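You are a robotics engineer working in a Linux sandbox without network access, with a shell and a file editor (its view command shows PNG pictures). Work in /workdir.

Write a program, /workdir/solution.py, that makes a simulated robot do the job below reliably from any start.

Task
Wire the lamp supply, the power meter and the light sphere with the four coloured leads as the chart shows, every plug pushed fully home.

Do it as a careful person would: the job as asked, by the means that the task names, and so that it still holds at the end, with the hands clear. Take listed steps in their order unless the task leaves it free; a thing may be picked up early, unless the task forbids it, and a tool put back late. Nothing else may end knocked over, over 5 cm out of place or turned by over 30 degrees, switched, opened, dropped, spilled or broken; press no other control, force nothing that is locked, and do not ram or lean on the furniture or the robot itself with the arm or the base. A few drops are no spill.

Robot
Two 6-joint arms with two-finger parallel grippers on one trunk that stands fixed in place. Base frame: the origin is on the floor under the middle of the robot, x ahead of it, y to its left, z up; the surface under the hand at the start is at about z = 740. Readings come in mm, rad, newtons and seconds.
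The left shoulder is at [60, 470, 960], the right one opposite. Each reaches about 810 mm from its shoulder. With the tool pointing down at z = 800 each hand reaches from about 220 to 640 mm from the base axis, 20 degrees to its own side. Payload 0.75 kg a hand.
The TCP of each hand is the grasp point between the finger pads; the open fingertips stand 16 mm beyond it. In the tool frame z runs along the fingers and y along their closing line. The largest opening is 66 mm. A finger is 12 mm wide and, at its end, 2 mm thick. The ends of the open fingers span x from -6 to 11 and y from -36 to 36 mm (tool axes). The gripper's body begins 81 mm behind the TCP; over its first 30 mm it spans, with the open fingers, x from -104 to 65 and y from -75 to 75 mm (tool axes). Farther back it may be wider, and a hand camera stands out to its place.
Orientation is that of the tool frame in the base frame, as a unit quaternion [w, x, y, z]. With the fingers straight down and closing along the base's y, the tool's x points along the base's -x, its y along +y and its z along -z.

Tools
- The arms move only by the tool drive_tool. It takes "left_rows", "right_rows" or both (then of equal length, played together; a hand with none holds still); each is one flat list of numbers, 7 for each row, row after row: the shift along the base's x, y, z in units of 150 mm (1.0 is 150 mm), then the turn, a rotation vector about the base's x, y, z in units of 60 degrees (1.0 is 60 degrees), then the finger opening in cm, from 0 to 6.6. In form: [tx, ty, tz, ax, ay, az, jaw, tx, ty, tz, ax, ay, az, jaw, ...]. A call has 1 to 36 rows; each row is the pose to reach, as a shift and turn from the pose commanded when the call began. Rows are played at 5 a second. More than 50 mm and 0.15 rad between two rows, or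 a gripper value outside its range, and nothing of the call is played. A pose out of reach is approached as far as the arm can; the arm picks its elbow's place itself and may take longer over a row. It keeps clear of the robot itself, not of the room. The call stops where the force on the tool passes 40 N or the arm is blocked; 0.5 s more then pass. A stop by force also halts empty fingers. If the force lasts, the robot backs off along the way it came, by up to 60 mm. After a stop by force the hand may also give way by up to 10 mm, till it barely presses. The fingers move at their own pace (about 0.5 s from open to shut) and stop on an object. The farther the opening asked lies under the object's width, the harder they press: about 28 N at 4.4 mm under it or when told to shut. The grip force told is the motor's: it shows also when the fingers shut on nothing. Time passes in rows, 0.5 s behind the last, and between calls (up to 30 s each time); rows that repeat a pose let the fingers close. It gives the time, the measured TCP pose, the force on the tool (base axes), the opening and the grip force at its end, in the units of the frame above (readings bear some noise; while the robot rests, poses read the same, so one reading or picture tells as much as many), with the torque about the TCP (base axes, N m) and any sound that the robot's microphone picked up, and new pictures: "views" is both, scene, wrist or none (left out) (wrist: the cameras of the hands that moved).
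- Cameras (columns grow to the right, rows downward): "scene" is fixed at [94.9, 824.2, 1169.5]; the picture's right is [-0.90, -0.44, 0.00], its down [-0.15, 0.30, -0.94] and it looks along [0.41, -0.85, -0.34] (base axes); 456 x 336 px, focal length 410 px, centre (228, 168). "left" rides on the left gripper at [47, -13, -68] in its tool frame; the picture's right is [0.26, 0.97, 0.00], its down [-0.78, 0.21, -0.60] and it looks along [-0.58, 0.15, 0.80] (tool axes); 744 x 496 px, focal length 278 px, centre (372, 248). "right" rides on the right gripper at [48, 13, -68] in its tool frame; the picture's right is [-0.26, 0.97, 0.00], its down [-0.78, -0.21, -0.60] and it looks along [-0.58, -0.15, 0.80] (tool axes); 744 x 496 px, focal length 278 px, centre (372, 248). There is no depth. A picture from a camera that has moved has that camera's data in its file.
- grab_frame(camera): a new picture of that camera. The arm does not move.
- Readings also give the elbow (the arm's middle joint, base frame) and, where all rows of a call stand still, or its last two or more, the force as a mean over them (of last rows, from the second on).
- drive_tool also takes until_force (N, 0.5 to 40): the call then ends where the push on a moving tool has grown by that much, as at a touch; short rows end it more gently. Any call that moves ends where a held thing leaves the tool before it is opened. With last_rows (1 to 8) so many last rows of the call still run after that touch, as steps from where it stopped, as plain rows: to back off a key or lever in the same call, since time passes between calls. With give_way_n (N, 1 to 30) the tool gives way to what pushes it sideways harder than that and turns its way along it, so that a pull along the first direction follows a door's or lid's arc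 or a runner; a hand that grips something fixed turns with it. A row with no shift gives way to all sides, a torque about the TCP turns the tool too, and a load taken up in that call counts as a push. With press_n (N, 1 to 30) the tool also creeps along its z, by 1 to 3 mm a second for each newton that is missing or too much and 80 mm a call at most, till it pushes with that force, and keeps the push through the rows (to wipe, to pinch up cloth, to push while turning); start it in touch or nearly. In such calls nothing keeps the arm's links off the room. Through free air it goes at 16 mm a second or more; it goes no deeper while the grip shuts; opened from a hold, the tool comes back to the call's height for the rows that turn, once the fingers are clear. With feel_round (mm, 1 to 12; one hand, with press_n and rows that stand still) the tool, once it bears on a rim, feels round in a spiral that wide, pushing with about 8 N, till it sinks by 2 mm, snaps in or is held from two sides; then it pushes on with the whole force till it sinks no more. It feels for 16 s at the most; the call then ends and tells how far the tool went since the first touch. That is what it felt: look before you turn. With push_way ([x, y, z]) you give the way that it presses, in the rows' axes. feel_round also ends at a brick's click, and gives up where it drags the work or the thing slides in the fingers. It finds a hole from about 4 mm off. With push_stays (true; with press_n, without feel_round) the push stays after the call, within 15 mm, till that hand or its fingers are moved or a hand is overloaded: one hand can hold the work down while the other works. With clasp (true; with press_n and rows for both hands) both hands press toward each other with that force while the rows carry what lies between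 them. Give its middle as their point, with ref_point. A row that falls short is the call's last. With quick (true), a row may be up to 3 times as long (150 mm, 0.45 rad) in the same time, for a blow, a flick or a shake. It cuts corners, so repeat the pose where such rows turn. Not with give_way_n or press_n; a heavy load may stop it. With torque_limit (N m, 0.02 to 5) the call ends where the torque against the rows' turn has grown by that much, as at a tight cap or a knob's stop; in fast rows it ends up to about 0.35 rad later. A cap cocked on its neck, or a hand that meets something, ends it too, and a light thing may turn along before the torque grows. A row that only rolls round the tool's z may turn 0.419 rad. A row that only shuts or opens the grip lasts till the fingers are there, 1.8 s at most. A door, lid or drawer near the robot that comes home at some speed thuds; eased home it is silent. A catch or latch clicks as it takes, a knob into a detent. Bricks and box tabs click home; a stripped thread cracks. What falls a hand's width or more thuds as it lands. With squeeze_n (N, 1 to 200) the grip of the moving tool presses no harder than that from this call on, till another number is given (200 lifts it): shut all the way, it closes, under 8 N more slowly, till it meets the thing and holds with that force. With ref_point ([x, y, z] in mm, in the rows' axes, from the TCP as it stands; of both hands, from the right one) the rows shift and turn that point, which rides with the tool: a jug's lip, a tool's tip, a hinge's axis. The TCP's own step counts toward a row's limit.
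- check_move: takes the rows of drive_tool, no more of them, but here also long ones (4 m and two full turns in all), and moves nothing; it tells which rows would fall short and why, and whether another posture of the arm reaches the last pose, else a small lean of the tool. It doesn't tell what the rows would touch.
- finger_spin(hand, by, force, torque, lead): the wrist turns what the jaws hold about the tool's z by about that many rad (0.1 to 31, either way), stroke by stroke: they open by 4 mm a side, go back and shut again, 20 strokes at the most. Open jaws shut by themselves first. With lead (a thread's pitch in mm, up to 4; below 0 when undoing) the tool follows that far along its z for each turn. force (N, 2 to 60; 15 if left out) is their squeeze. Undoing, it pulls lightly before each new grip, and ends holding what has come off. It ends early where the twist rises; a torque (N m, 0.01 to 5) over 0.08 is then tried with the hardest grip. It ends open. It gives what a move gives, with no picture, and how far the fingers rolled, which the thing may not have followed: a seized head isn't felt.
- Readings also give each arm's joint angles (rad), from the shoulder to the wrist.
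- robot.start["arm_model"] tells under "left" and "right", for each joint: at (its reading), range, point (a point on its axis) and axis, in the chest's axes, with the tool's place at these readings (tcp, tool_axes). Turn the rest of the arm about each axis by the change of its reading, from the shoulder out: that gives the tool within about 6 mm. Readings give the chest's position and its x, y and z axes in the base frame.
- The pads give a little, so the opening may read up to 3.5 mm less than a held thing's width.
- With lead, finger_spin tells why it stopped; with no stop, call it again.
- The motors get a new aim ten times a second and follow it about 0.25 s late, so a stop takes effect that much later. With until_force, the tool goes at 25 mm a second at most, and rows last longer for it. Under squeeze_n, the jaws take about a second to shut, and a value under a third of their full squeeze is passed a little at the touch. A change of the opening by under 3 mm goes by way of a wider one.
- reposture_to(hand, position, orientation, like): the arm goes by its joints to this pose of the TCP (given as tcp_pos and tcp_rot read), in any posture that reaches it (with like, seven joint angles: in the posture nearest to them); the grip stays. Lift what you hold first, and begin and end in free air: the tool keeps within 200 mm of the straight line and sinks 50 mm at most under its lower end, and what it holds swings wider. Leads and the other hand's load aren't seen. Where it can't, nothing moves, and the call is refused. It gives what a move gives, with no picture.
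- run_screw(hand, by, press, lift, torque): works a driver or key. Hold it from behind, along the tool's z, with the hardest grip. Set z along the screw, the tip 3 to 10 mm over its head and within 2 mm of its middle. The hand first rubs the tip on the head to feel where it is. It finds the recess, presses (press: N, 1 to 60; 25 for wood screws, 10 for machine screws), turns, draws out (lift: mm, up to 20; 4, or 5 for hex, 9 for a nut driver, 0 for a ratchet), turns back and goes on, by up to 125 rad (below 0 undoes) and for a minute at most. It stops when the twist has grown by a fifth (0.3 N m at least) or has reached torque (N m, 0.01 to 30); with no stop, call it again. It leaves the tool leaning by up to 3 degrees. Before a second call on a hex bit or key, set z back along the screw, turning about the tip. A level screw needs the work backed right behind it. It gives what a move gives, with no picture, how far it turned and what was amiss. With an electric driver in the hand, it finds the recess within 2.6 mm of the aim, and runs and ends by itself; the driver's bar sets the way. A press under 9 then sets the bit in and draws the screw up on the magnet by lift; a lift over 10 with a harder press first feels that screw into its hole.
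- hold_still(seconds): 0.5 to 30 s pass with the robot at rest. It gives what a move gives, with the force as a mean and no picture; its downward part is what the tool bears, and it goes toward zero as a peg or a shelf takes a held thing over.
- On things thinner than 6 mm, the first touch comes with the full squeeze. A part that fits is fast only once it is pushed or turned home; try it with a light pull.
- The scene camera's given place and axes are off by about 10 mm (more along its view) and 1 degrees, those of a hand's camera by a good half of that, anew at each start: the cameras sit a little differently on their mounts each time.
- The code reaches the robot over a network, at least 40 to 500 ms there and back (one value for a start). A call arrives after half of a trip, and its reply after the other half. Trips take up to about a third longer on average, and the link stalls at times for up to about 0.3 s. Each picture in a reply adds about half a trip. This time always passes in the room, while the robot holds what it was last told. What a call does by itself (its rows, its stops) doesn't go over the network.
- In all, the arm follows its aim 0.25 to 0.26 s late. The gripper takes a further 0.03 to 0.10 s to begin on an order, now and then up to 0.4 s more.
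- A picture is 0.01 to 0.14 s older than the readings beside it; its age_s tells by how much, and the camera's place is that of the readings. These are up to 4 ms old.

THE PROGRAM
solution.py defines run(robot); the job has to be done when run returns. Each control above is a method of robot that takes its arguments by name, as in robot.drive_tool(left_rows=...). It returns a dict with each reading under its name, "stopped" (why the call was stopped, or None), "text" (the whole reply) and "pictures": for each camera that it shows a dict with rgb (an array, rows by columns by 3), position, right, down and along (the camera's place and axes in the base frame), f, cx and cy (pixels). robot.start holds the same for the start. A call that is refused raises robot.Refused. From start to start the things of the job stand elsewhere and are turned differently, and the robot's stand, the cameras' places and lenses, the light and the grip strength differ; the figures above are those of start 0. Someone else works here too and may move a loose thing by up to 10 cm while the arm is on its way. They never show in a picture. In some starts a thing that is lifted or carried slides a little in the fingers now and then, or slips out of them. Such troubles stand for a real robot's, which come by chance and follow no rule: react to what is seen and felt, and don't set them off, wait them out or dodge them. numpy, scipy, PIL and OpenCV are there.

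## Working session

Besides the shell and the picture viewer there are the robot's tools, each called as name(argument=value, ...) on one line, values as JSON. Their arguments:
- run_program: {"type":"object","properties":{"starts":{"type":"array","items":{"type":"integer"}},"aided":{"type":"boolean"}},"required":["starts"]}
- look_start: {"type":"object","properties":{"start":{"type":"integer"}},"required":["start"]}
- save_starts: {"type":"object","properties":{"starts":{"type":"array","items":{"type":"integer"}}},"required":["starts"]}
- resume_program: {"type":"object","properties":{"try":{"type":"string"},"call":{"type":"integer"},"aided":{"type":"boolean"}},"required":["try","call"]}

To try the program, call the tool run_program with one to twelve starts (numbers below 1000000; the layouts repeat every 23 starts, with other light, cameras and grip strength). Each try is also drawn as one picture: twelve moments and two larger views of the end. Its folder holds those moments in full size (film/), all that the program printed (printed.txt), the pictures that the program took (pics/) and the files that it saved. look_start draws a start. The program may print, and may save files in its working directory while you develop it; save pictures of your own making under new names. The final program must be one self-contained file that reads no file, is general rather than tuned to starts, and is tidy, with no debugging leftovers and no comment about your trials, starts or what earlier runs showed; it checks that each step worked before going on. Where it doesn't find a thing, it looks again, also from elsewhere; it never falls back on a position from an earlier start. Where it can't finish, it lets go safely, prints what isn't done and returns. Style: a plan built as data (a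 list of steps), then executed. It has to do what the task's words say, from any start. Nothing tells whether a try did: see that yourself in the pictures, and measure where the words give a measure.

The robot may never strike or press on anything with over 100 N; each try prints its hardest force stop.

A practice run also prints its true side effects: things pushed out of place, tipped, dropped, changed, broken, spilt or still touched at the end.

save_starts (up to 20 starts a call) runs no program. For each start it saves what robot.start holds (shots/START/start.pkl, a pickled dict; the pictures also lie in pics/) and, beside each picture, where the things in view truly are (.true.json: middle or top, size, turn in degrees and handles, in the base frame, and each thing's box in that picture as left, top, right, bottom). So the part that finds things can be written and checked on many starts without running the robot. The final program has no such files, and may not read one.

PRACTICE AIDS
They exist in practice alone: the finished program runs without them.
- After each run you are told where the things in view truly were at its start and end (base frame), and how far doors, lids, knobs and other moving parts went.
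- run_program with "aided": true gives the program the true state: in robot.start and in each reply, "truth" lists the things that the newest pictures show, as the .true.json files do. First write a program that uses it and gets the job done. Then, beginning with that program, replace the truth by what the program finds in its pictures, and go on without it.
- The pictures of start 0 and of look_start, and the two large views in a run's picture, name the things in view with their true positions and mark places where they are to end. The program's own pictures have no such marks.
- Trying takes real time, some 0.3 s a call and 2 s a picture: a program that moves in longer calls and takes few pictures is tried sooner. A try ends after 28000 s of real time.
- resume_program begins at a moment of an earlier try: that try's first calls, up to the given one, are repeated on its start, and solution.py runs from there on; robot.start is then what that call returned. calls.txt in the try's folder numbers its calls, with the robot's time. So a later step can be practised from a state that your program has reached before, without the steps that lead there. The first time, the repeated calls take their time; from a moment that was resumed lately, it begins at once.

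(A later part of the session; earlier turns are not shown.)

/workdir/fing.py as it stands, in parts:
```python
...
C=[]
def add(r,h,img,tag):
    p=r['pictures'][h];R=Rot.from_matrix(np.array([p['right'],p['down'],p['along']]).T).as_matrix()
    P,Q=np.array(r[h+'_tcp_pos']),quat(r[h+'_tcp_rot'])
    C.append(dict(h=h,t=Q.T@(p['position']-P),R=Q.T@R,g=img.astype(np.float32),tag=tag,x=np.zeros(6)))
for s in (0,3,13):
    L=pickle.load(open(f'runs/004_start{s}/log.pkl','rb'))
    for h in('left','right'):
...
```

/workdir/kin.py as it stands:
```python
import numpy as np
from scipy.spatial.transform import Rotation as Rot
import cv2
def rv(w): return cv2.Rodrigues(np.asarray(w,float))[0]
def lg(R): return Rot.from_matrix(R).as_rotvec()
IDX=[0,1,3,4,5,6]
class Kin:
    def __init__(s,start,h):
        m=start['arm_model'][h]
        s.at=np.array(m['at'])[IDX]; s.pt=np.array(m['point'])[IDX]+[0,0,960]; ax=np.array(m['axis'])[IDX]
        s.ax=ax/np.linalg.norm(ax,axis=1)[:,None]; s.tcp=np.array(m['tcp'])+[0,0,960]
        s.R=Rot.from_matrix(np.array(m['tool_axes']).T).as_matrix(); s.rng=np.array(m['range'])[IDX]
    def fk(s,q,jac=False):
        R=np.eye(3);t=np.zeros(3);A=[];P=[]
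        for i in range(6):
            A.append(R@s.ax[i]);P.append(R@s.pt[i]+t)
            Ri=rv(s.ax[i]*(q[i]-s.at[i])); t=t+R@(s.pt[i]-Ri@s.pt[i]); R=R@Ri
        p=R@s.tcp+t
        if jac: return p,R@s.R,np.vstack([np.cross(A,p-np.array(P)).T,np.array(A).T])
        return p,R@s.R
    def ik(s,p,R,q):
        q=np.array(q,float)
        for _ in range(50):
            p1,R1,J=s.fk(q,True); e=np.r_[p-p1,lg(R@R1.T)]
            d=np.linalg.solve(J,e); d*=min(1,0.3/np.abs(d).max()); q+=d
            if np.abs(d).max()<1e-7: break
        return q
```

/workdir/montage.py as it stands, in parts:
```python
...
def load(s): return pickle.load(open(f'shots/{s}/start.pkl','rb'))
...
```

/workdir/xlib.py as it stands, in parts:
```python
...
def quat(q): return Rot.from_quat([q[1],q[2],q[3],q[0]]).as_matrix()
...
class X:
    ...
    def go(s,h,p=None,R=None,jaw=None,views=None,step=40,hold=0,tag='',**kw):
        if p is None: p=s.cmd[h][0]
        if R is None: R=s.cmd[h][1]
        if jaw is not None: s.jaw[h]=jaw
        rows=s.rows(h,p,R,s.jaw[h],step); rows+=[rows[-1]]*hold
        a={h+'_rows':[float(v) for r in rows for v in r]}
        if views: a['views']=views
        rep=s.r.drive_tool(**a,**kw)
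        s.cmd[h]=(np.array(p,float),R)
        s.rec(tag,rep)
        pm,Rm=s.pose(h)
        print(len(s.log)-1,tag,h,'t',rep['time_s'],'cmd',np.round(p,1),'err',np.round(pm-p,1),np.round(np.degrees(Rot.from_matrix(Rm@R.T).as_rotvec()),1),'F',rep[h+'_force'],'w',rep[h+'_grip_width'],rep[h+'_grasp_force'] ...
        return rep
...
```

View /workdir/tmp/m.png

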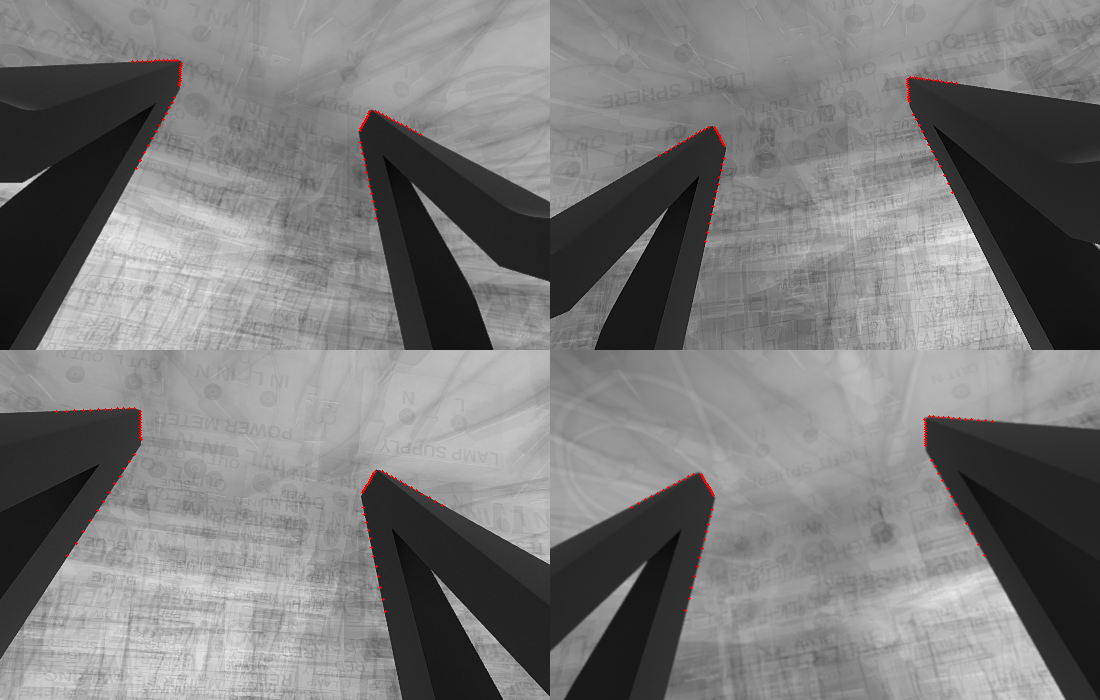

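```bash
cd /workdir && cat > fing2.py <<'E'
exec(open('fing.py').read().split('for s in (0,3,13)')[0])
for s in (0,3,13):
    L=pickle.load(open(f'runs/004_start{s}/log.pkl','rb'))
    for h in('left','right'):
        add(L[0][1],h,np.mean([r['pictures'][h]['rgb'][...,1] for t,r,c in L if t=='look' and h in r['pictures']],0),f'm{s}')
        C[-1]['ims']=[(C[-1]['g'],66.)]+[(r['pictures'][h]['rgb'][...,1].astype(np.float32),r[h+'_grip_width']) for t,r,c in L if t in('j13','j35') and h in r['pictures']]
X0=np.array([[-2,1,-3.6,7,5,-4],[1.4,3,2.3,-4,-1,1.5],[1,4,-4,-14,-7,-6],[-.5,-1.5,7,-5,-5,5],[-6.6,6.5,13,6,-4,-1.5],[-7,.5,11,-7,7,2]])*[1,1,1,1e-3,1e-3,1e-3]
for c,x in zip(C,X0): c['x']=x.copy()
def proj(c,x,X):
    Y=(X-c['t']-x[:3])@(rv(x[3:])@c['R']);return Y[...,:2]/Y[...,2:]*277.8+[371.5,247.5]
def pts(m,w,cy):
    A0,A1,B0,B1,C0,C1=[m[0],m[1],16+m[2]],[m[3],m[4],-24],[m[5],m[1],16-m[2]],[m[6],m[7],-14],[m[8],m[9],16-m[2]],[m[10],m[11],-14]
    S=[]
    for sg in(1,-1):
        e=[(C0,C1)]+([(A0,A1),(A0,B0)] if sg*cy<w/2 else [(B0,B1)])
        S+=list((np.array(e)+[0,w/2,0])*[1,sg,1])
    S=np.array(S);t=np.linspace(0.12,0.88,12)[None,:,None]
    return (S[:,:1]*(1-t)+S[:,1:]*t).reshape(-1,3),np.repeat(S[:,1]-S[:,0],12,0)
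m=np.array([-2.6,0,0,-9.3,0,8,14,0,8,1,15,8.])
def edges(c,g,w,m,rad):
    X,D=pts(m,w,c['cy']);x=c['x'];u=proj(c,x,X);d=proj(c,x,X+D*0.01)-u;n=d[:,::-1]*[1,-1]/np.linalg.norm(d,axis=1)[:,None]
    ins=proj(c,x,np.c_[np.full(len(X),3.),np.sign(X[:,1])*(w/2+2),np.full(len(X),0)]);n=n*np.sign(((u-ins)*n).sum(1))[:,None]
    o=np.arange(-rad,rad+.1,0.1);P=u[:,None]+n[:,None]*o[None,:,None];g=cv2.GaussianBlur(g,(0,0),0.8)
    f=lambda P:mc(g,[P[...,1],P[...,0]],order=3,mode='nearest')
    gr=(f(P+n[:,None])-f(P-n[:,None]))*(f(P-3*n[:,None])<95);k=gr.argmax(1)
    return u+n*o[k][:,None],n,gr.max(1)>15
for it in range(7):
    for c in C: c['cy']=c['t'][1]+c['x'][1]
    E=[[edges(c,g,w,m,[14,10,8,6,4,3,3][it]) for g,w in c['ims']] for c in C]
    def res(z):
        xs=z[12:].reshape(-1,6)
        return np.concatenate([((proj(c,x,pts(z[:12],w,c['cy'])[0])-e)*n).sum(1)*ok*2 for c,x,Ec in zip(C,xs,E) for (g,w),(e,n,ok) in zip(c['ims'],Ec)]+[((xs-X0)/[1,1,1,.004,.004,.007]).ravel()])
    z=least_squares(res,np.r_[m,np.ravel([c['x'] for c in C])],loss='soft_l1',x_scale='jac').x
    m=z[:12]
    for c,x in zip(C,z[12:].reshape(-1,6)): c['x']=x
print(m,np.median(np.abs(res(z)))/2)
for c in C: print(c['tag'],c['h'],c['x'][:3],c['x'][3:]*1000,[w for g,w in c['ims']])
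pickle.dump(C,open('tmp/fing.pkl','wb'))
# carve the fingers' visual hull
from scipy.spatial import ConvexHull
xs,ys=np.meshgrid(np.arange(-40,45,1.),np.arange(-3,50,1.))
for z in range(15,-70,-8):
    ok=np.ones(xs.shape,bool)
    for c in C:
        for g,w in c['ims']:
            for sg in(1,-1):
                u=proj(c,c['x'],np.stack([xs,sg*(ys+w/2),xs*0+z],-1));ok&=mc(g,[u[...,1],u[...,0]],order=1,cval=0)<100
    if ok.any(): print(z,xs[ok].min(),xs[ok].max(),ys[ok].min(),ys[ok].max(),'widest at x',xs[ok&(ys==ys[ok].max())].mean())
E
python3 fing2.py
cat > plugm.py <<'E'
import pickle,numpy as np,cv2,json
from kin import *
np.set_printoptions(precision=2,suppress=True,linewidth=200)
rows=[]
for s,z0 in ((0,779.5),(3,786.5),(13,790.3)):
    V,P,O=pickle.load(open(f'tmp/ba{s}.pkl','rb'))
    t=[t for t in V[0]['r']['truth'] if t['name']=='red plug'][0]
    c=np.r_[t['centre'][:2],z0-42.5+6.5];a=np.radians(t['yaw']+90);u=np.array([np.cos(a),np.sin(a),0]);w=np.array([-u[1],u[0],0])
    xs,ys=np.meshgrid(np.arange(-60,40,.2),np.arange(20,-20,-.2));X=c+xs[...,None]*u+ys[...,None]*w
    row=[]
    for k in(0,2,13):
        v=V[k];Y=(X-v['tt'])@v['Rt'];uv=(Y[...,:2]/Y[...,2:]*277.8+[371.5,247.5]+v['I'][2:]).astype(np.float32)
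        im=cv2.remap(v['rgb'],uv,None,cv2.INTER_CUBIC);im[:10,::25]=255;im[::25,:10]=255;row.append(im);print(s,k,(v['tt']-c)@u,(v['tt']-c)@w,v['tt'][2]-c[2])
    rows.append(np.hstack(row))
cv2.imwrite('tmp/m.png',np.vstack(rows)[...,::-1])
E
python3 plugm.py
```

```text
[ -1.46  -0.09  -0.1  -15.95   3.98   0.8   -9.96   2.85   8.3    1.89  14.34  15.1 ] 0.10104505322687776
m0 left [-2.56  0.71 -4.47] [ 6.61  6.39 -0.2 ] [66.0, 12.9, 35.0]
m0 right [1.69 3.72 3.24] [-2.86 -3.17  4.06] [66.0, 12.9, 35.0]
m3 left [ 1.57  3.77 -4.26] [-16.68  -9.68 -14.68] [66.0, 13.0, 35.0]
m3 right [-0.08 -1.46  7.95] [-5.89 -1.07 -4.55] [66.0, 13.0, 35.0]
m13 left [-6.74  5.64 12.87] [ 7.62  0.58 -2.55] [66.0, 13.0, 35.0]
m13 right [-7.62 -0.34 12.64] [-5.92  4.58 -7.06] [66.0, 13.0, 35.0]
15 -40.0 8.0 1.0 49.0 widest at x -37.0
7 -40.0 10.0 1.0 47.0 widest at x -40.0
-1 -40.0 13.0 2.0 49.0 widest at x -21.0
-9 -40.0 15.0 3.0 49.0 widest at x -17.5
-17 -40.0 17.0 4.0 49.0 widest at x -13.0
-25 -40.0 19.0 5.0 49.0 widest at x -7.0
-33 -40.0 44.0 5.0 49.0 widest at x 9.571428571428571
-41 -40.0 44.0 6.0 49.0 widest at x 31.066666666666666
-49 -40.0 44.0 6.0 49.0 widest at x -1.5238095238095237
-57 -40.0 44.0 -3.0 49.0 widest at x 0.07142857142857142
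-65 -40.0 44.0 -3.0 49.0 widest at x 2.0
0 0 -128.96525394905956 -40.04322968613611 344.9207476842878
0 2 -128.05445367980056 -109.25870616057881 265.34419685652176
0 13 -57.570824441252526 3.631310898426979 186.67227132538608
3 0 -146.26186314332574 29.021504262463125 425.0788573137886
3 2 -128.37302167683185 -68.51280822638789 266.54122299585777
3 13 -65.94159827654063 44.27003555938806 185.45703786484648
13 0 -170.44608698844448 63.666985087346134 404.37896824084214
13 2 -128.08313397654686 -65.65461675521348 240.92007453986662
13 13 -68.80118679700566 45.94469775771892 161.17915865842656
```

View /workdir/tmp/m.png

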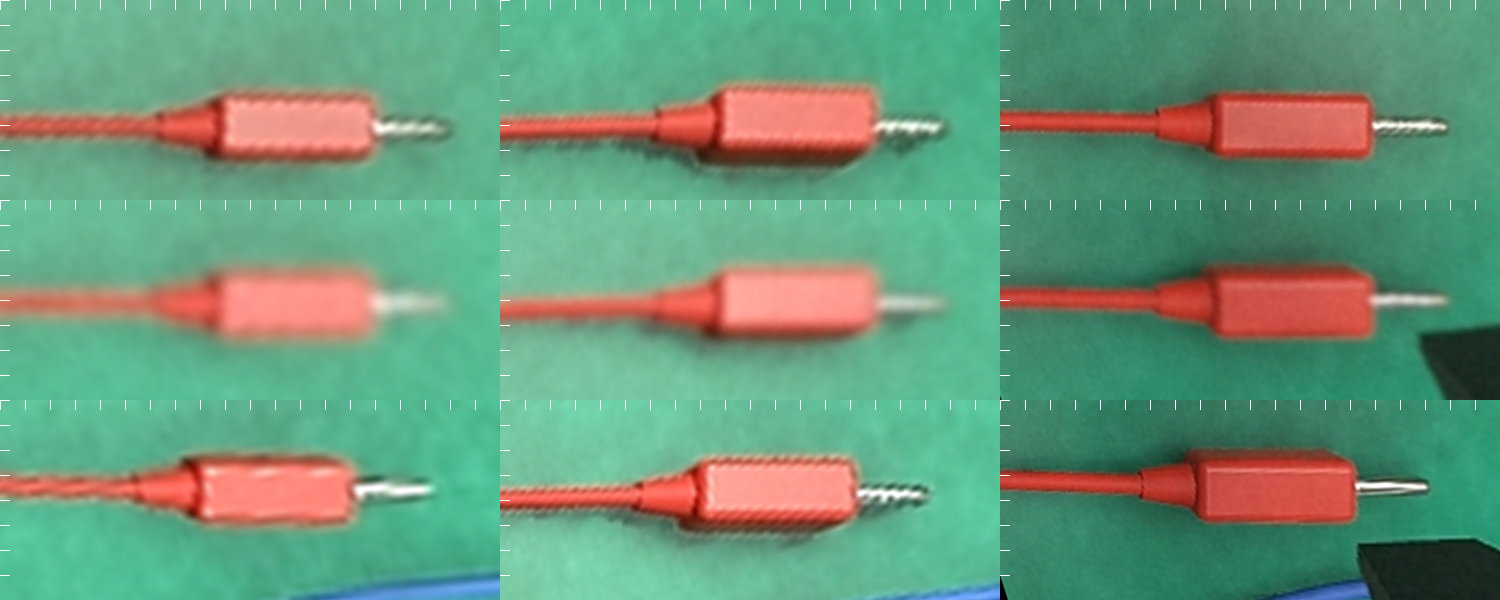

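```bash
cd /workdir
mkdir -p src && cat > src/a_geometry.py <<'E'
"""Wire the lamp supply, the power meter and the light sphere with four leads.

Work is done in the bench frame (mm): the front panels lie in x = 0 and face -x, y runs to the left along the
row of sockets with 0 in the middle of the meter, and z = 0 is the table top.
"""
import itertools
from dataclasses import dataclass, field

import cv2
import numpy as np
from scipy.optimize import least_squares
from scipy.spatial.transform import Rotation

HANDS = ("left", "right")
TABLE_HEIGHT = 740.0

# The instruments: sockets from left to right, with their distance from the middle of the meter.
SOCKETS = ("supply L", "supply N", "meter IN L", "meter IN N", "meter OUT L", "meter OUT N", "sphere L", "sphere N")
SOCKET_Y = np.array([265.0, 215.0, 85.0, 35.0, -35.0, -85.0, -225.0, -275.0])
SOCKET_Z = 42.5
RING_RADIUS = 8.0

# A plug's frame sits in the middle of its body, with x toward the pin.
BODY_HALF = np.array([15.0, 6.5, 6.5])
PIN_TIP = 32.0
PIN_RADIUS = 2.0
RELIEF_END = -27.0
CABLE_RADIUS = 2.2

OPEN = 66.0
FINGERS_DOWN = np.diag([-1.0, 1.0, -1.0])


class Trouble(Exception):
    """A step did not work out."""


# ---------------------------------------------------------------- geometry

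def rot(vector):
    return cv2.Rodrigues(np.asarray(vector, float))[0]


def rot_vector(matrix):
    return Rotation.from_matrix(matrix).as_rotvec()


def frame(position=(0, 0, 0), axes=np.eye(3)):
    pose = np.eye(4)
    pose[:3, :3], pose[:3, 3] = axes, position
    return pose


def nudge(six):
    """The pose made of a shift and a rotation vector."""
    return frame(six[:3], rot(six[3:]))


def inverse(pose):
    return frame(-pose[:3, 3] @ pose[:3, :3], pose[:3, :3].T)


def carry(pose, points):
    return np.asarray(points, float) @ pose[:3, :3].T + pose[:3, 3]


def difference(pose, other):
    """Shift and rotation vector that lead from pose to other, in the axes of pose."""
    step = inverse(pose) @ other
    return np.r_[step[:3, 3], rot_vector(step[:3, :3])]


def turned(yaw=0.0, pitch=0.0, roll=0.0):
    """Axes turned by yaw about z, rolled about their x and then pitched nose up (degrees)."""
    return Rotation.from_euler("ZXY", [yaw, roll, -pitch], degrees=True).as_matrix()


def heading(pose):
    return np.degrees(np.arctan2(pose[1, 0], pose[0, 0]))


def shifted(pose, shift):
    return frame(shift) @ pose


def blend(pose, other, share):
    return pose @ nudge(difference(pose, other) * share)


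def unit(vectors):
    return vectors / (np.linalg.norm(vectors, axis=-1, keepdims=True) + 1e-12)


class Chain:
    """Kinematics of one arm in the base frame, from the model that the robot tells."""
    MOVING = [0, 1, 3, 4, 5, 6]

    def __init__(self, start, hand):
        model = start["arm_model"][hand]
        chest = np.array(start["chest position"])
        self.rest = np.array(model["at"])[self.MOVING]
        self.limits = np.array(model["range"])[self.MOVING]
        self.points = np.array(model["point"])[self.MOVING] + chest
        self.axes = unit(np.array(model["axis"])[self.MOVING])
        self.tool = frame(model["tcp"] + chest, Rotation.from_matrix(np.transpose(model["tool_axes"])).as_matrix())

    def links(self, angles):
        poses = [np.eye(4)]
        for axis, point, angle in zip(self.axes, self.points, angles - self.rest):
            turn = rot(axis * angle)
            poses.append(poses[-1] @ frame(point - turn @ point, turn))
        return poses

    def forward(self, angles):
        return self.links(angles)[-1] @ self.tool

    def jacobian(self, angles):
        links = np.array(self.links(angles))
        pose = links[-1] @ self.tool
        axes = np.einsum("nij,nj->ni", links[:-1, :3, :3], self.axes)
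        points = np.einsum("nij,nj->ni", links[:-1, :3, :3], self.points) + links[:-1, :3, 3]
        return pose, np.vstack([np.cross(axes, pose[:3, 3] - points).T, axes.T])

    def solve(self, goal, angles, margin=0.02):
        """Joint angles near the given ones that reach the goal, or None."""
        angles = np.array(angles, float)
        for _ in range(25):
            pose, jacobian = self.jacobian(angles)
            miss = np.r_[goal[:3, 3] - pose[:3, 3], rot_vector(goal[:3, :3] @ pose[:3, :3].T)]
            step = np.linalg.lstsq(jacobian, miss, rcond=None)[0]
            size = np.abs(step).max()
            angles += step * min(1.0, 0.4 / (size + 1e-12))
            if size < 1e-4:
                inside = (angles > self.limits[:, 0] + margin) & (angles < self.limits[:, 1] - margin)
                return angles if inside.all() and np.linalg.norm(miss[:3]) < 1 else None
        return None


E
cat > src/b_pictures.py <<'E'
# ---------------------------------------------------------------- pictures

def sample(image, pixels):
    """Bilinear values of an image at (..., 2) pixel positions."""
    flat = np.asarray(pixels, np.float32).reshape(-1, 2)
    count = len(flat)
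    grid = np.zeros((count // 1000 + 1, 1000, 2), np.float32)
    grid.reshape(-1, 2)[:count] = flat
    values = cv2.remap(image, grid, None, cv2.INTER_LINEAR, borderMode=cv2.BORDER_REPLICATE)
    return values.reshape((-1,) + image.shape[2:])[:count].reshape(np.shape(pixels)[:-1] + image.shape[2:])


def finger_solids(opening):
    """Convex pieces that cover both fingers, in the tool frame."""
    sections = [(16, -1.5, 8.3, 0, 2), (-24, -16, 17.5, 4, 19.5), (-36, -20, 24, 5, 36), (-60, -26, 26, 6, 38),
                (-90, -26, 26, 3, 40)]
    rings = [[(x, y + opening / 2, z) for x in (front, back) for y in (inner, outer)]
             for z, front, back, inner, outer in sections]
    return [np.array(a + b) * [1, side, 1] for a, b in zip(rings, rings[1:]) for side in (1, -1)]


class View:
    """A picture of a hand camera, with the arm's joint angles and the camera's pose in the bench frame."""

    def __init__(self, picture, angles, opening):
        self.rgb = np.asarray(picture["rgb"], np.float32)
        self.focal = picture["f"]
        self.centre = np.array([picture["cx"], picture["cy"]]) - 0.5
        self.angles, self.opening = angles, opening
        self.tool = self.camera = self.clear = None

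    def settle(self, tool, mount):
        self.tool, self.camera = tool, tool @ mount
        if self.clear is None:
            covered = np.zeros(self.rgb.shape[:2], np.uint8)
            for solid in finger_solids(self.opening):
                self.paint(covered, carry(tool, solid))
            covered[[0, -1]] = covered[:, [0, -1]] = 1
            self.clear = 1 - cv2.dilate(covered, np.ones((3, 3))).astype(np.float32)

    @property
    def eye(self):
        return self.camera[:3, 3]

    def project(self, points):
        local = (np.asarray(points, float) - self.eye) @ self.camera[:3, :3]
        return local[..., :2] / np.maximum(local[..., 2:], 2.0) * self.focal + self.centre

    def rays(self, pixels):
        flat = (np.asarray(pixels, float) - self.centre) / self.focal
        return np.concatenate([flat, np.ones_like(flat[..., :1])], -1) @ self.camera[:3, :3].T

    def hit(self, pixels, axis, level):
        """Where the rays through these pixels meet the plane on which that coordinate has this level."""
        rays = self.rays(pixels)
        return self.eye + rays * ((level - self.eye[axis]) / rays[..., axis])[..., None]

    def sees(self, pixels):
        return sample(self.clear, pixels) > 0.99

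    def paint(self, mask, points):
        outline = cv2.convexHull(np.round(self.project(points) * 8).astype(np.int32))
        cv2.fillConvexPoly(mask, outline, 1, shift=3)


def find_edges(image, pixels, normals, reach, step=0.25):
    """Along each normal, the offset of the steepest rise of the image, and the values before and after it."""
    offsets = np.arange(-reach - 2.5, reach + 2.6, step)
    profile = sample(image, pixels[:, None] + normals[:, None] * offsets[:, None])
    profile = cv2.GaussianBlur(profile, (13, 1), 0.5 / step)
    near, far = round(1 / step), round(2.5 / step)
    inner = np.arange(far, len(offsets) - far)
    best = inner[(profile[:, inner + near] - profile[:, inner - near]).argmax(1)]
    rows = np.arange(len(pixels))
    return offsets[best], profile[rows, best - far], profile[rows, best + far]


def fit_mount(views, told):
    """The camera's pose on the hand, from the outline of the open fingers."""
    half = np.mean([view.opening for view in views]) / 2
    focal, centre = views[0].focal, views[0].centre
    image = np.mean([view.rgb[..., 1] for view in views], 0)
    lines = np.array([[(-1.5, 0, 16), (-16, 4, -24)], [(-1.5, 0, 16), (8.3, 0, 16.1)],
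                      [(8.3, 1.9, 16.1), (14.3, 15.1, -14)]]) + [0, half, 0]
    lines = np.concatenate([lines, lines * [1, -1, 1]])
    share = np.linspace(0.12, 0.88, 12)[:, None]
    points = np.concatenate([a + share * (b - a) for a, b in lines])
    along = np.repeat(lines[:, 1] - lines[:, 0], len(share), 0)
    inside = np.sign(points[:, 1:2]) * [0, half + 2, 0] + [3, 0, 0]

    def mount(error):
        return frame(told[:3, 3] + error[:3], rot(error[3:]) @ told[:3, :3])

    def project(error, where):
        local = carry(inverse(mount(error)), where)
        return local[..., :2] / local[..., 2:] * focal + centre

    def outline(error):
        pixels = project(error, points)
        normals = unit(project(error, points + 0.01 * along) - pixels)[:, ::-1] * [1, -1]
        return pixels, normals * np.sign(((pixels - project(error, inside)) * normals).sum(1, keepdims=True))

    error = np.zeros(6)
    normals = outline(error)[1]
    shifts = np.array(list(itertools.product(range(-18, 19, 2), range(-14, 15, 2), range(-22, 23, 2))), float)
    trials, flattened = project(error, points - shifts[:, None]), np.clip(image, 50, 110)
    contrast = sum(sample(flattened, trials + k * normals) - sample(flattened, trials - k * normals) for k in (3, 8))
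    error[:3] = shifts[contrast.mean(1).argmax()]
    for reach in (10, 5, 3):
        pixels, normals = outline(error)
        offset, before, after = find_edges(image, pixels, normals, reach)
        edge, good = pixels + normals * offset[:, None], after - before > 15
        error = least_squares(lambda e: np.r_[((project(e, points) - edge) * normals).sum(1) * good,
                                              e / [8, 8, 8, 0.004, 0.004, 0.004]],
                              error, loss="soft_l1", x_scale="jac").x
    return mount(error)


# ---------------------------------------------------------------- sockets

@dataclass
class Ring:
    pixel: np.ndarray
    point: np.ndarray
    red: bool
    share: float


def fit_ring(view, guess, reach=2.5, hidden=None):
    """The socket ring near a guessed point; its distance follows from its size. None if there is no ring."""
    turn = np.linspace(0, 2 * np.pi, 48, endpoint=False)
    spokes = np.c_[0 * turn, np.cos(turn), np.sin(turn)]
    centre, radius = np.array(guess, float), RING_RADIUS
    green = np.ascontiguousarray(view.rgb[..., 1])
    for span in (reach, 1.2):
        pixels = view.project(centre + radius * spokes)
        outward = view.project(centre + (radius + 1) * spokes) - pixels
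        scale = np.linalg.norm(outward, axis=1).mean()
        if not 0.3 < scale < 8:
            return None
        offset, before, after = find_edges(green, pixels, unit(outward), max(span * scale, 1.5))
        edge = pixels + unit(outward) * offset[:, None]
        good = view.sees(edge) & (before < 0.75 * after)
        if hidden is not None:
            good &= sample(hidden, edge) == 0
        rim = view.hit(edge, 0, centre[0])[:, 1:]
        for tolerance in (2.0, 1.0, 0.5, 0.3, 0.3):
            if good.sum() < 12:
                return None
            miss = np.linalg.norm(rim - centre[1:], axis=1) - radius
            weight = good / (1 + (miss / tolerance) ** 2)
            rows = np.vstack([np.c_[unit(rim - centre[1:]), np.ones(len(rim))] * weight[:, None], [0, 0, 0.5]])
            step = np.linalg.lstsq(rows, np.r_[miss * weight, 0.5 * (RING_RADIUS - radius)], rcond=None)[0]
            centre[1:] += step[:2]
            radius += step[2]
        if not 4 < radius < 14:
            return None
    good &= np.abs(miss) < max(0.35, 0.6 / scale)
    if good.sum() < 12:
        return None
    face = np.median(sample(view.rgb, view.project(centre + 0.6 * radius * spokes[good])), 0)
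    around = np.median(sample(view.rgb, view.project(centre + 1.3 * radius * spokes[good])), 0)
    if face[1] > 0.7 * around[1]:
        return None
    tint = face / (around + 1)
    return Ring(view.project(centre), view.eye + (centre - view.eye) * RING_RADIUS / radius,
                tint[0] > 1.6 * tint[1] and tint[0] > 0.5, good.mean())


def find_rings(view):
    """All whole socket rings in a picture."""
    green = view.rgb[..., 1].astype(np.uint8)
    background = cv2.morphologyEx(cv2.blur(green, (3, 3)), cv2.MORPH_CLOSE, np.ones((61, 61)))
    rings = []
    for level in (0.55, 0.7):
        dark = (green < level * background).astype(np.uint8)
        for outline in cv2.findContours(dark, cv2.RETR_LIST, cv2.CHAIN_APPROX_NONE)[0]:
            area = -cv2.contourArea(outline, True)
            if not 40 < area < 4000 or area < 0.88 * cv2.contourArea(cv2.convexHull(outline)):
                continue
            pixel = outline[:, 0].mean(0)
            if view.rays(pixel)[0] < 0.3 or any(np.linalg.norm(pixel - ring.pixel) < 4 for ring in rings):
                continue
            shape = view.hit(outline[:, 0], 0, view.eye[0] + 100) - view.eye
            size = np.sqrt(cv2.contourArea(shape[:, 1:].astype(np.float32)) * (1 + len(outline) / 2 / area) / np.pi)
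            ring = fit_ring(view, view.eye + shape.mean(0) * RING_RADIUS / size)
            if ring and ring.share > 0.8:
                distance = np.linalg.norm(ring.point - view.eye)
                hole = sample(view.rgb, ring.pixel)[1] < 0.7 * sample(background, ring.pixel)
                if hole and abs(ring.point[2] - SOCKET_Z) < 20 + 0.12 * distance:
                    rings.append(ring)
    return rings


def name_rings(view, rings):
    """Tell the sockets by their spacing alone: {socket index: ring}, empty if that is not clear."""
    readings = {}
    rays = unit(view.rays(np.array([ring.pixel for ring in rings]).reshape(-1, 2)))
    for first, last in itertools.permutations(rings, 2):
        span = first.point - last.point
        for i, j in itertools.combinations(range(len(SOCKETS)), 2):
            gap = SOCKET_Y[i] - SOCKET_Y[j]
            if span[1] < 0.7 * gap or abs(np.linalg.norm(span) / gap - 1) > 0.12:
                continue
            places = last.point + np.outer(SOCKET_Y - SOCKET_Y[j], span) / gap - view.eye
            misses = np.linalg.norm(np.cross(places[:, None], rays), axis=2)
            pairs = tuple((k, n) for k, n in zip(*np.nonzero(misses < 5)) if rings[n].red == (k % 2 == 0))
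            score = sum(1 - misses[pair] / 10 for pair in pairs) - 5 * abs(np.linalg.norm(span) / gap - 1)
            readings[pairs] = max(score, readings.get(pairs, 0))
    ranked = sorted(readings, key=readings.get, reverse=True) + [(), ()]
    rivals = [readings.get(pairs, 0) for pairs in ranked[1:] if not set(pairs) & set(ranked[0])]
    if len(ranked[0]) < 3 or readings[ranked[0]] < rivals[0] + 0.6:
        return {}
    return {int(k): rings[n] for k, n in ranked[0]}


def socket_point(index):
    return np.array([0.0, SOCKET_Y[index], SOCKET_Z])


def match_rings(view, rings, within):
    """Tell the sockets by where they are expected: {socket index: ring}."""
    found = {}
    for ring in rings:
        places = np.array([socket_point(k) for k in range(len(SOCKETS))]) - view.eye
        misses = np.linalg.norm(np.cross(places, unit(view.rays(ring.pixel))), axis=1)
        index = min(range(0 if ring.red else 1, len(SOCKETS), 2), key=lambda k: misses[k])
        size = np.linalg.norm(ring.point - view.eye) / np.linalg.norm(places[index])
        if misses[index] < within and abs(size - 1) < 0.2:
            found[index] = ring
    return found


def greenness(rgb):
    return (rgb[..., 1] - rgb[..., 0]) / (rgb[..., 1] + rgb[..., 0] + 20)


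def find_panel_foot(view, indices):
    """Pixels of the line in which the panels meet the table, under the given sockets."""
    points = np.array([[0, SOCKET_Y[k] + aside, 0] for k in indices for aside in (-16, -6, 6, 16)], float)
    pixels = view.project(points)
    down = view.project(points - [0, 0, 1]) - pixels
    offset, before, after = find_edges(-view.rgb[..., 0], pixels, unit(down), 4 * np.linalg.norm(down, axis=1).mean())
    edge = pixels + unit(down) * offset[:, None]
    above, below = edge - 3 * unit(down), edge + 3 * unit(down)
    good = view.sees(above) & view.sees(below)
    return edge[good & (greenness(sample(view.rgb, below)) > greenness(sample(view.rgb, above)) + 0.15)]


class Calibration:
    """What turns one arm's joint readings into true poses in the bench frame.

    Its values: the base in the bench frame (x, y, z, yaw), five joint offsets and the hand's own small offset.
    """
    SPREAD = np.array([300, 300, 10, 0.3, 0.008, 0.008, 0.05, 0.03, 0.04, 1.5, 1.5, 1.5, 0.004, 0.004, 0.004])
    PLAY = np.array([0.002, 0.0012, 0.0012, 0.0012, 0.0015, 0.0015])

    def __init__(self, chain, mount):
        self.chain, self.mount = chain, mount
        self.prior = np.r_[-500.0, 0.0, -TABLE_HEIGHT, np.zeros(12)]
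        self.values = self.prior.copy()
        self.sightings = []

    def base(self, values=None):
        values = self.values if values is None else values
        return frame(values[:3], rot([0, 0, values[3]]))

    def tool(self, angles, values=None):
        values = self.values if values is None else values
        return self.base(values) @ self.chain.forward(angles + np.r_[0, values[4:9]]) @ nudge(values[9:])

    def angles(self, tool, near, margin=0.02):
        """The joint readings at which the tool truly has this pose, or None if it is out of reach."""
        offsets = np.r_[0, self.values[4:9]]
        found = self.chain.solve(inverse(self.base()) @ tool @ inverse(nudge(self.values[9:])), near + offsets, margin)
        return None if found is None else found - offsets

    def place(self, view):
        view.settle(self.tool(view.angles), self.mount)

    def misses(self, sighting, values, play=0.0):
        view, rings, foot = sighting
        view.settle(self.tool(view.angles + play, values), self.mount)
        points = np.array([socket_point(k) for k in rings])
        across = view.project(points) - [pixel for pixel, _ in rings.values()]
        size = np.linalg.norm(points - view.eye, axis=1) / [distance for _, distance in rings.values()] - 1
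        off_line = unit(view.rays(foot)) @ unit(np.cross(view.eye, [0, 1, 0])) * view.focal
        return np.r_[across.ravel() / 0.3, size / 0.03, off_line / 0.8]

    def add(self, view, rings):
        rings = {k: (ring.pixel, np.linalg.norm(ring.point - view.eye)) for k, ring in rings.items()}
        self.sightings.append((view, rings, np.zeros((0, 2))))
        self.refit()
        self.sightings[-1] = (view, rings, find_panel_foot(view, rings))
        return self.refit()

    def refit(self):
        """Fit all sightings, allowing for some play of the joints in each. Gives the misfit that remains."""
        whiteners = []
        for sighting in self.sightings:
            rest = self.misses(sighting, self.values)
            play = np.array([self.misses(sighting, self.values, step) - rest for step in np.diag(self.PLAY)])
            variance, ways = np.linalg.eigh(np.eye(len(rest)) + play.T @ play)
            whiteners.append(ways / np.sqrt(variance) @ ways.T)

        def residuals(values):
            return np.concatenate([w @ self.misses(s, values) for w, s in zip(whiteners, self.sightings)]
                                  + [(values - self.prior) / self.SPREAD])

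        fit = least_squares(residuals, self.values, x_scale="jac", loss="soft_l1", f_scale=2.0, ftol=1e-4, max_nfev=30)
        self.values = fit.x
        return np.sqrt(np.mean(residuals(fit.x) ** 2))


E
cat > build.sh <<'E'
#!/bin/bash
# build.sh [dev main]: library parts + main -> solution.py ; lib.py for offline use
cd /workdir
cat src/[a-y]_*.py > lib.py
if [ -n "$1" ]; then cat lib.py "$@" > solution.py; else cat lib.py src/z_*.py > solution.py; fi
python3 -m py_compile solution.py
E
chmod +x build.sh; cat src/[a-y]_*.py > lib.py
cat > t_cal.py <<'E'
import pickle,time
from lib import *
from xlib import quat
np.set_printoptions(precision=2,suppress=True,linewidth=200)
def campose(p): return frame(p['position'],Rotation.from_matrix(np.array([p['right'],p['down'],p['along']]).T).as_matrix())
def calib(s,h,verbose=True,use=None):
    L=pickle.load(open(f'runs/004_start{s}/log.pkl','rb'));st=L[0][1]
    ch=Chain(st,h);told=inverse(frame(st[h+'_tcp_pos'],quat(st[h+'_tcp_rot'])))@campose(st['pictures'][h])
    V=[View(r['pictures'][h],ch.solve(campose(r['pictures'][h])@inverse(told),np.array(r[h+'_joint angles'])[ch.MOVING],-1),r[h+'_grip_width']) for t,r,c in L if t in('look','start') and h in r['pictures']]
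    t0=time.time();m=fit_mount(V[:2],told);cal=Calibration(ch,m)
    if verbose: print(s,h,'mount',m[:3,3]-told[:3,3],rot_vector(m[:3,:3]@told[:3,:3].T)*1000,round(time.time()-t0,2))
    out=[]
    for k,v in enumerate(V[1:]):
        if k==8: continue
        cal.place(v);t0=time.time();R=find_rings(v);nm=name_rings(v,R)
        mt=match_rings(v,R,25) if cal.sightings else nm
        pre=np.mean([np.linalg.norm(np.cross(socket_point(i)-v.eye,unit(v.rays(r.pixel)))) for i,r in mt.items()]) if mt else -1
        e=cal.add(v,mt) if mt and (use is None or k in use) else -1
        out.append(f"{len(R)}/{''.join(map(str,sorted(nm)))}/{''.join(map(str,sorted(mt)))} {pre:.1f} {e:.2f}")
    if verbose: print(' | '.join(out));print('   ',cal.values[:3],cal.values[3:9]*1000,cal.values[9:12],cal.values[12:]*1000,round(time.time()-t0,2),'foot',np.mean(np.concatenate([cal.misses(x,cal.values)[3*len(x[1]):] for x in cal.sightings])).round(2),'size',np.mean(np.concatenate([cal.misses(x,cal.values)[2*len(x[1]):3*len(x[1])] for x in cal.sightings])).round(2))
    for v in V: cal.place(v)
    return cal,V,L
if __name__=='__main__':
    for s in(0,3,13):
        for h in HANDS: cal,V,L=calib(s,h)
    ims=[]
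    for v in (V[0],V[1],V[11],V[9]):
        im=v.rgb.copy();im[v.clear<1]+=[50,0,0];im=im.clip(0,255).astype(np.uint8)
        t=np.linspace(0,6.28,60)
        for u in v.project(np.c_[140+95*np.cos(t),-250+95*np.sin(t),180+0*t]): cv2.circle(im,tuple(u.round().astype(int)),1,(255,0,255),-1)
        ims.append(im[::-1,::-1,::-1])
    cv2.imwrite('tmp/m.png',np.vstack([np.hstack(ims[:2]),np.hstack(ims[2:])]))
E
python3 t_cal.py
```

```text
0 left mount [-2.3   0.27 -4.22] [ 2.72  1.89 -2.06] 0.07
3// -1.0 -1.00 | 2// -1.0 -1.00 | 2// -1.0 -1.00 | 2// -1.0 -1.00 | 1// -1.0 -1.00 | 2// -1.0 -1.00 | 2// -1.0 -1.00 | 2// -1.0 -1.00 | 0// -1.0 -1.00 | 6/012345/012345 15.8 0.31 | 2//01 3.8 0.31
    [-502.2    -1.3  -742.26] [ 24.46   1.16   1.23  47.11 -34.57  27.73] [ 0.38 -0.    0.04] [ 0.82  0.39 -0.26] 0.07 foot -0.12 size -0.29
0 right mount [1.55 3.72 3.13] [-2.88 -1.22  3.85] 0.07
3// -1.0 -1.00 | 5/14567/14567 15.0 0.35 | 2//35 1.0 0.33 | 1//6 0.5 0.32 | 1//6 0.7 0.32 | 3/245/245 1.0 0.31 | 3/235/235 1.1 0.30 | 3//567 0.3 0.29 | 0// -1.0 -1.00 | 6/234567/234567 1.0 0.27 | 1//6 0.5 0.27
    [-517.14    0.99 -742.01] [ 21.66   5.19  -4.23 -60.11 -10.22  28.05] [-0.35 -0.04 -0.22] [ 0.58 -1.66  0.26] 0.16 foot -0.11 size 0.29
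3 left mount [ 1.18  5.28 -4.81] [-4.77 -2.1  -6.21] 0.07
3/234/234 41.9 0.69 | 3/346/346 2.5 0.66 | 4/2345/2345 0.3 0.58 | 1//1 0.9 0.58 | 0// -1.0 -1.00 | 2//34 0.6 0.58 | 1//5 0.7 0.58 | 3//123 2.1 0.61 | 1//2 0.5 0.60 | 6/012345/012345 0.3 0.58 | 2//12 0.2 0.58
    [-503.16  -49.84 -743.23] [ 4.48 -2.53 -5.03 13.89  9.98 36.15] [-0.11 -0.01 -0.38] [-5.45 -4.32 -0.33] 0.18 foot 0.03 size -1.26Traceback (most recent call last):
  File "/workdir/t_cal.py", line 25, in <module>
    for h in HANDS: cal,V,L=calib(s,h)
                            ~~~~~^^^^^
  File "/workdir/t_cal.py", line 21, in calib
    for v in V: cal.place(v)
                ~~~~~~~~~^^^
  File "/workdir/lib.py", line 417, in place
    view.settle(self.tool(view.angles), self.mount)
                ~~~~~~~~~^^^^^^^^^^^^^
  File "/workdir/lib.py", line 408, in tool
    return self.base(values) @ self.chain.forward(angles + np.r_[0, values[4:9]]) @ nudge(values[9:])
                                                  ~~~~~~~^~~~~~~~~~~~~~~~~~~~~~~
TypeError: unsupported operand type(s) for +: 'NoneType' and 'float'
```

View /workdir/tmp/m.png

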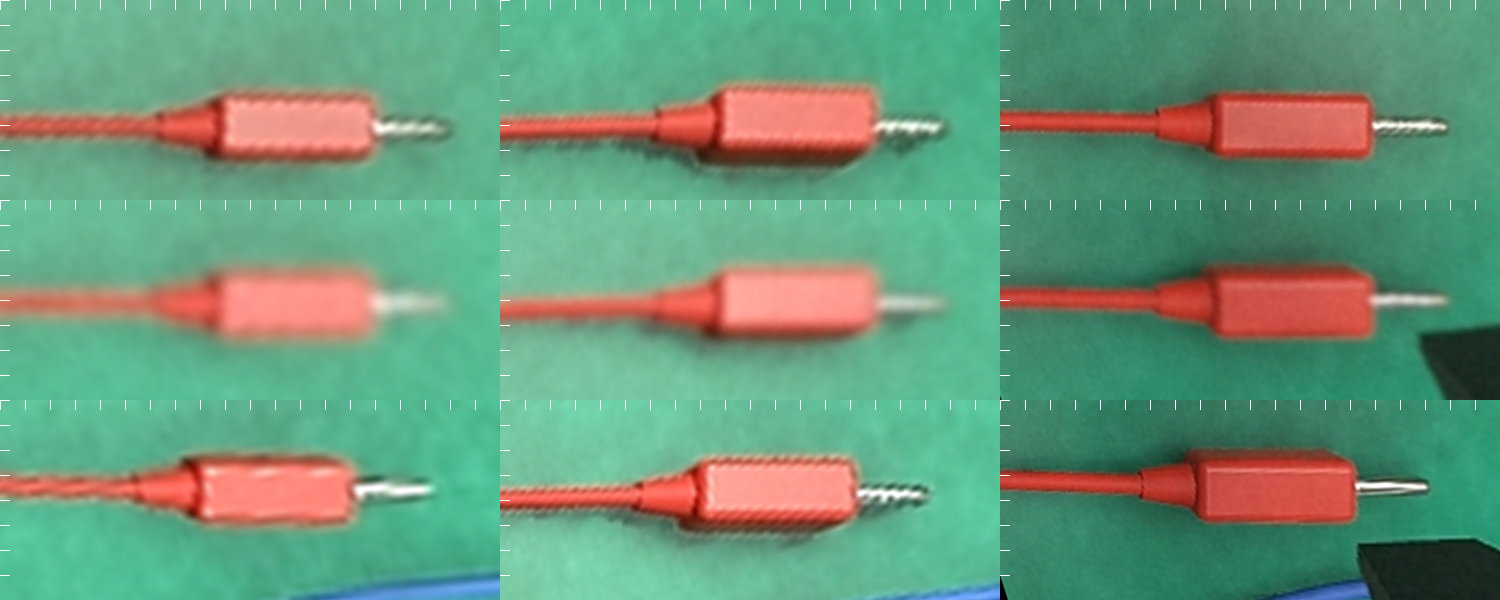

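```bash
cd /workdir && python3 - <<'E'
import re
p='src/a_geometry.py';s=open(p).read()
s=s.replace('''    def solve(self, goal''','''    def sharpen(self, angles, pose):
        """The joint readings, made more exact by the tool pose that was read with them."""
        angles = np.array(angles, float)[self.MOVING]
        found, jacobian = self.jacobian(angles)
        weight = np.array([1, 1, 1, 300, 300, 300])
        miss = np.r_[pose[:3, 3] - found[:3, 3], rot_vector(pose[:3, :3] @ found[:3, :3].T)]
        rows = np.vstack([jacobian * weight[:, None], 20 * np.eye(6)])
        return angles + np.linalg.lstsq(rows, np.r_[miss * weight, np.zeros(6)], rcond=None)[0]

    def solve(self, goal''')
open(p,'w').write(s)
p='t_cal.py';s=open(p).read()
s=s.replace("ch.solve(campose(r['pictures'][h])@inverse(told),np.array(r[h+'_joint angles'])[ch.MOVING],-1)","ch.sharpen(r[h+'_joint angles'],campose(r['pictures'][h])@inverse(told))")
s=s.replace("    for v in (V[0],V[1],V[11],V[9]):","    V0=calib(0,'left',False)[1]\n    for v in (V[0],V[1],V[11],V[8],V0[1],V0[2]):")
s=s.replace("        ims.append(","        for r in find_rings(v): cv2.circle(im,tuple(r.pixel.round().astype(int)),14,(255,255,0) if r.red else (0,255,255),1);print(r.point,end='')\n        print()\n        ims.append(")
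s=s.replace("np.hstack(ims[2:])","np.hstack(ims[2:4]),np.hstack(ims[4:])")
open(p,'w').write(s)
E
cat src/[a-y]_*.py > lib.py; python3 t_cal.py | tail -15
```

```text
3 right mount [-0.26 -0.94  7.99] [-1.7   0.58 -1.32] 0.04
2// -1.0 -1.00 | 3/235/235 53.4 0.21 | 3//456 2.1 0.22 | 1//7 0.4 0.22 | 2//67 0.9 0.22 | 2//35 0.4 0.22 | 2//34 0.7 0.22 | 2//67 0.6 0.22 | 1//6 0.2 0.22 | 5/34567/34567 0.7 0.21 | 2//67 0.4 0.21
    [-500.26  -51.83 -741.18] [-8.65  1.32  2.17 23.64  0.07 36.76] [-0.12  0.95 -0.27] [-1.34 -0.23  0.34] 0.17 foot -0.02 size -0.08
13 left mount [-6.81  5.27 13.08] [ 4.01 -0.2  -4.59] 0.04
4/2345/2345 54.3 0.29 | 5/02345/02345 0.9 0.24 | 2//23 0.2 0.24 | 2//01 0.5 0.24 | 2//23 1.0 0.23 | 3/234/234 0.5 0.23 | 1//5 0.6 0.23 | 5/12345/12345 0.6 0.31 | 2//23 0.3 0.30 | 6/012345/012345 0.4 0.28 | 3//123 0.2 0.28
    [-557.53  -50.91 -738.18] [-17.6    6.87   2.68 -53.56  19.83 -12.96] [-0.08  0.22  0.75] [1.04 1.91 0.13] 0.22 foot -0.03 size 0.16
13 right mount [-7.65  0.15 12.97] [-1.17  2.33 -3.98] 0.04
4/4567/4567 83.1 0.88 | 3//456 3.6 0.82 | 2//67 1.3 0.77 | 1//7 1.1 0.74 | 2//67 2.8 0.72 | 3//567 0.4 0.71 | 3/345/345 1.3 0.70 | 2//67 1.6 0.70 | 2//67 0.5 0.67 | 5/34567/34567 1.8 0.66 | 2//67 0.7 0.66
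    [-545.61  -52.45 -745.47] [-24.25  -8.53  -3.46  76.77  -2.26  35.88] [ 0.49  0.79 -0.17] [-5.79  4.91  0.33] 0.16 foot 0.0 size -1.36
[ 17.25 -80.08  19.61][  20.02 -284.71   16.29][  18.9  -230.21   17.68]
[  15.7  -286.09   28.47][  15.56 -232.76   28.7 ][ 15.42 -83.94  28.6 ][ 13.36 -31.48  30.25]
[  12.82 -279.66   36.07][   9.77 -226.23   37.39][  8.54 -80.75  37.88][  7.32 -29.62  38.34][ 7.09 42.61 38.44]
[  10.71 -217.44   37.68][  11.37 -269.53   37.43]
[  5.52 217.79  39.04][ 4.39 85.22 40.62][ 6.32 34.43 38.86]
[ 1.68 85.02 42.81][ 0.74 34.62 43.43]
```

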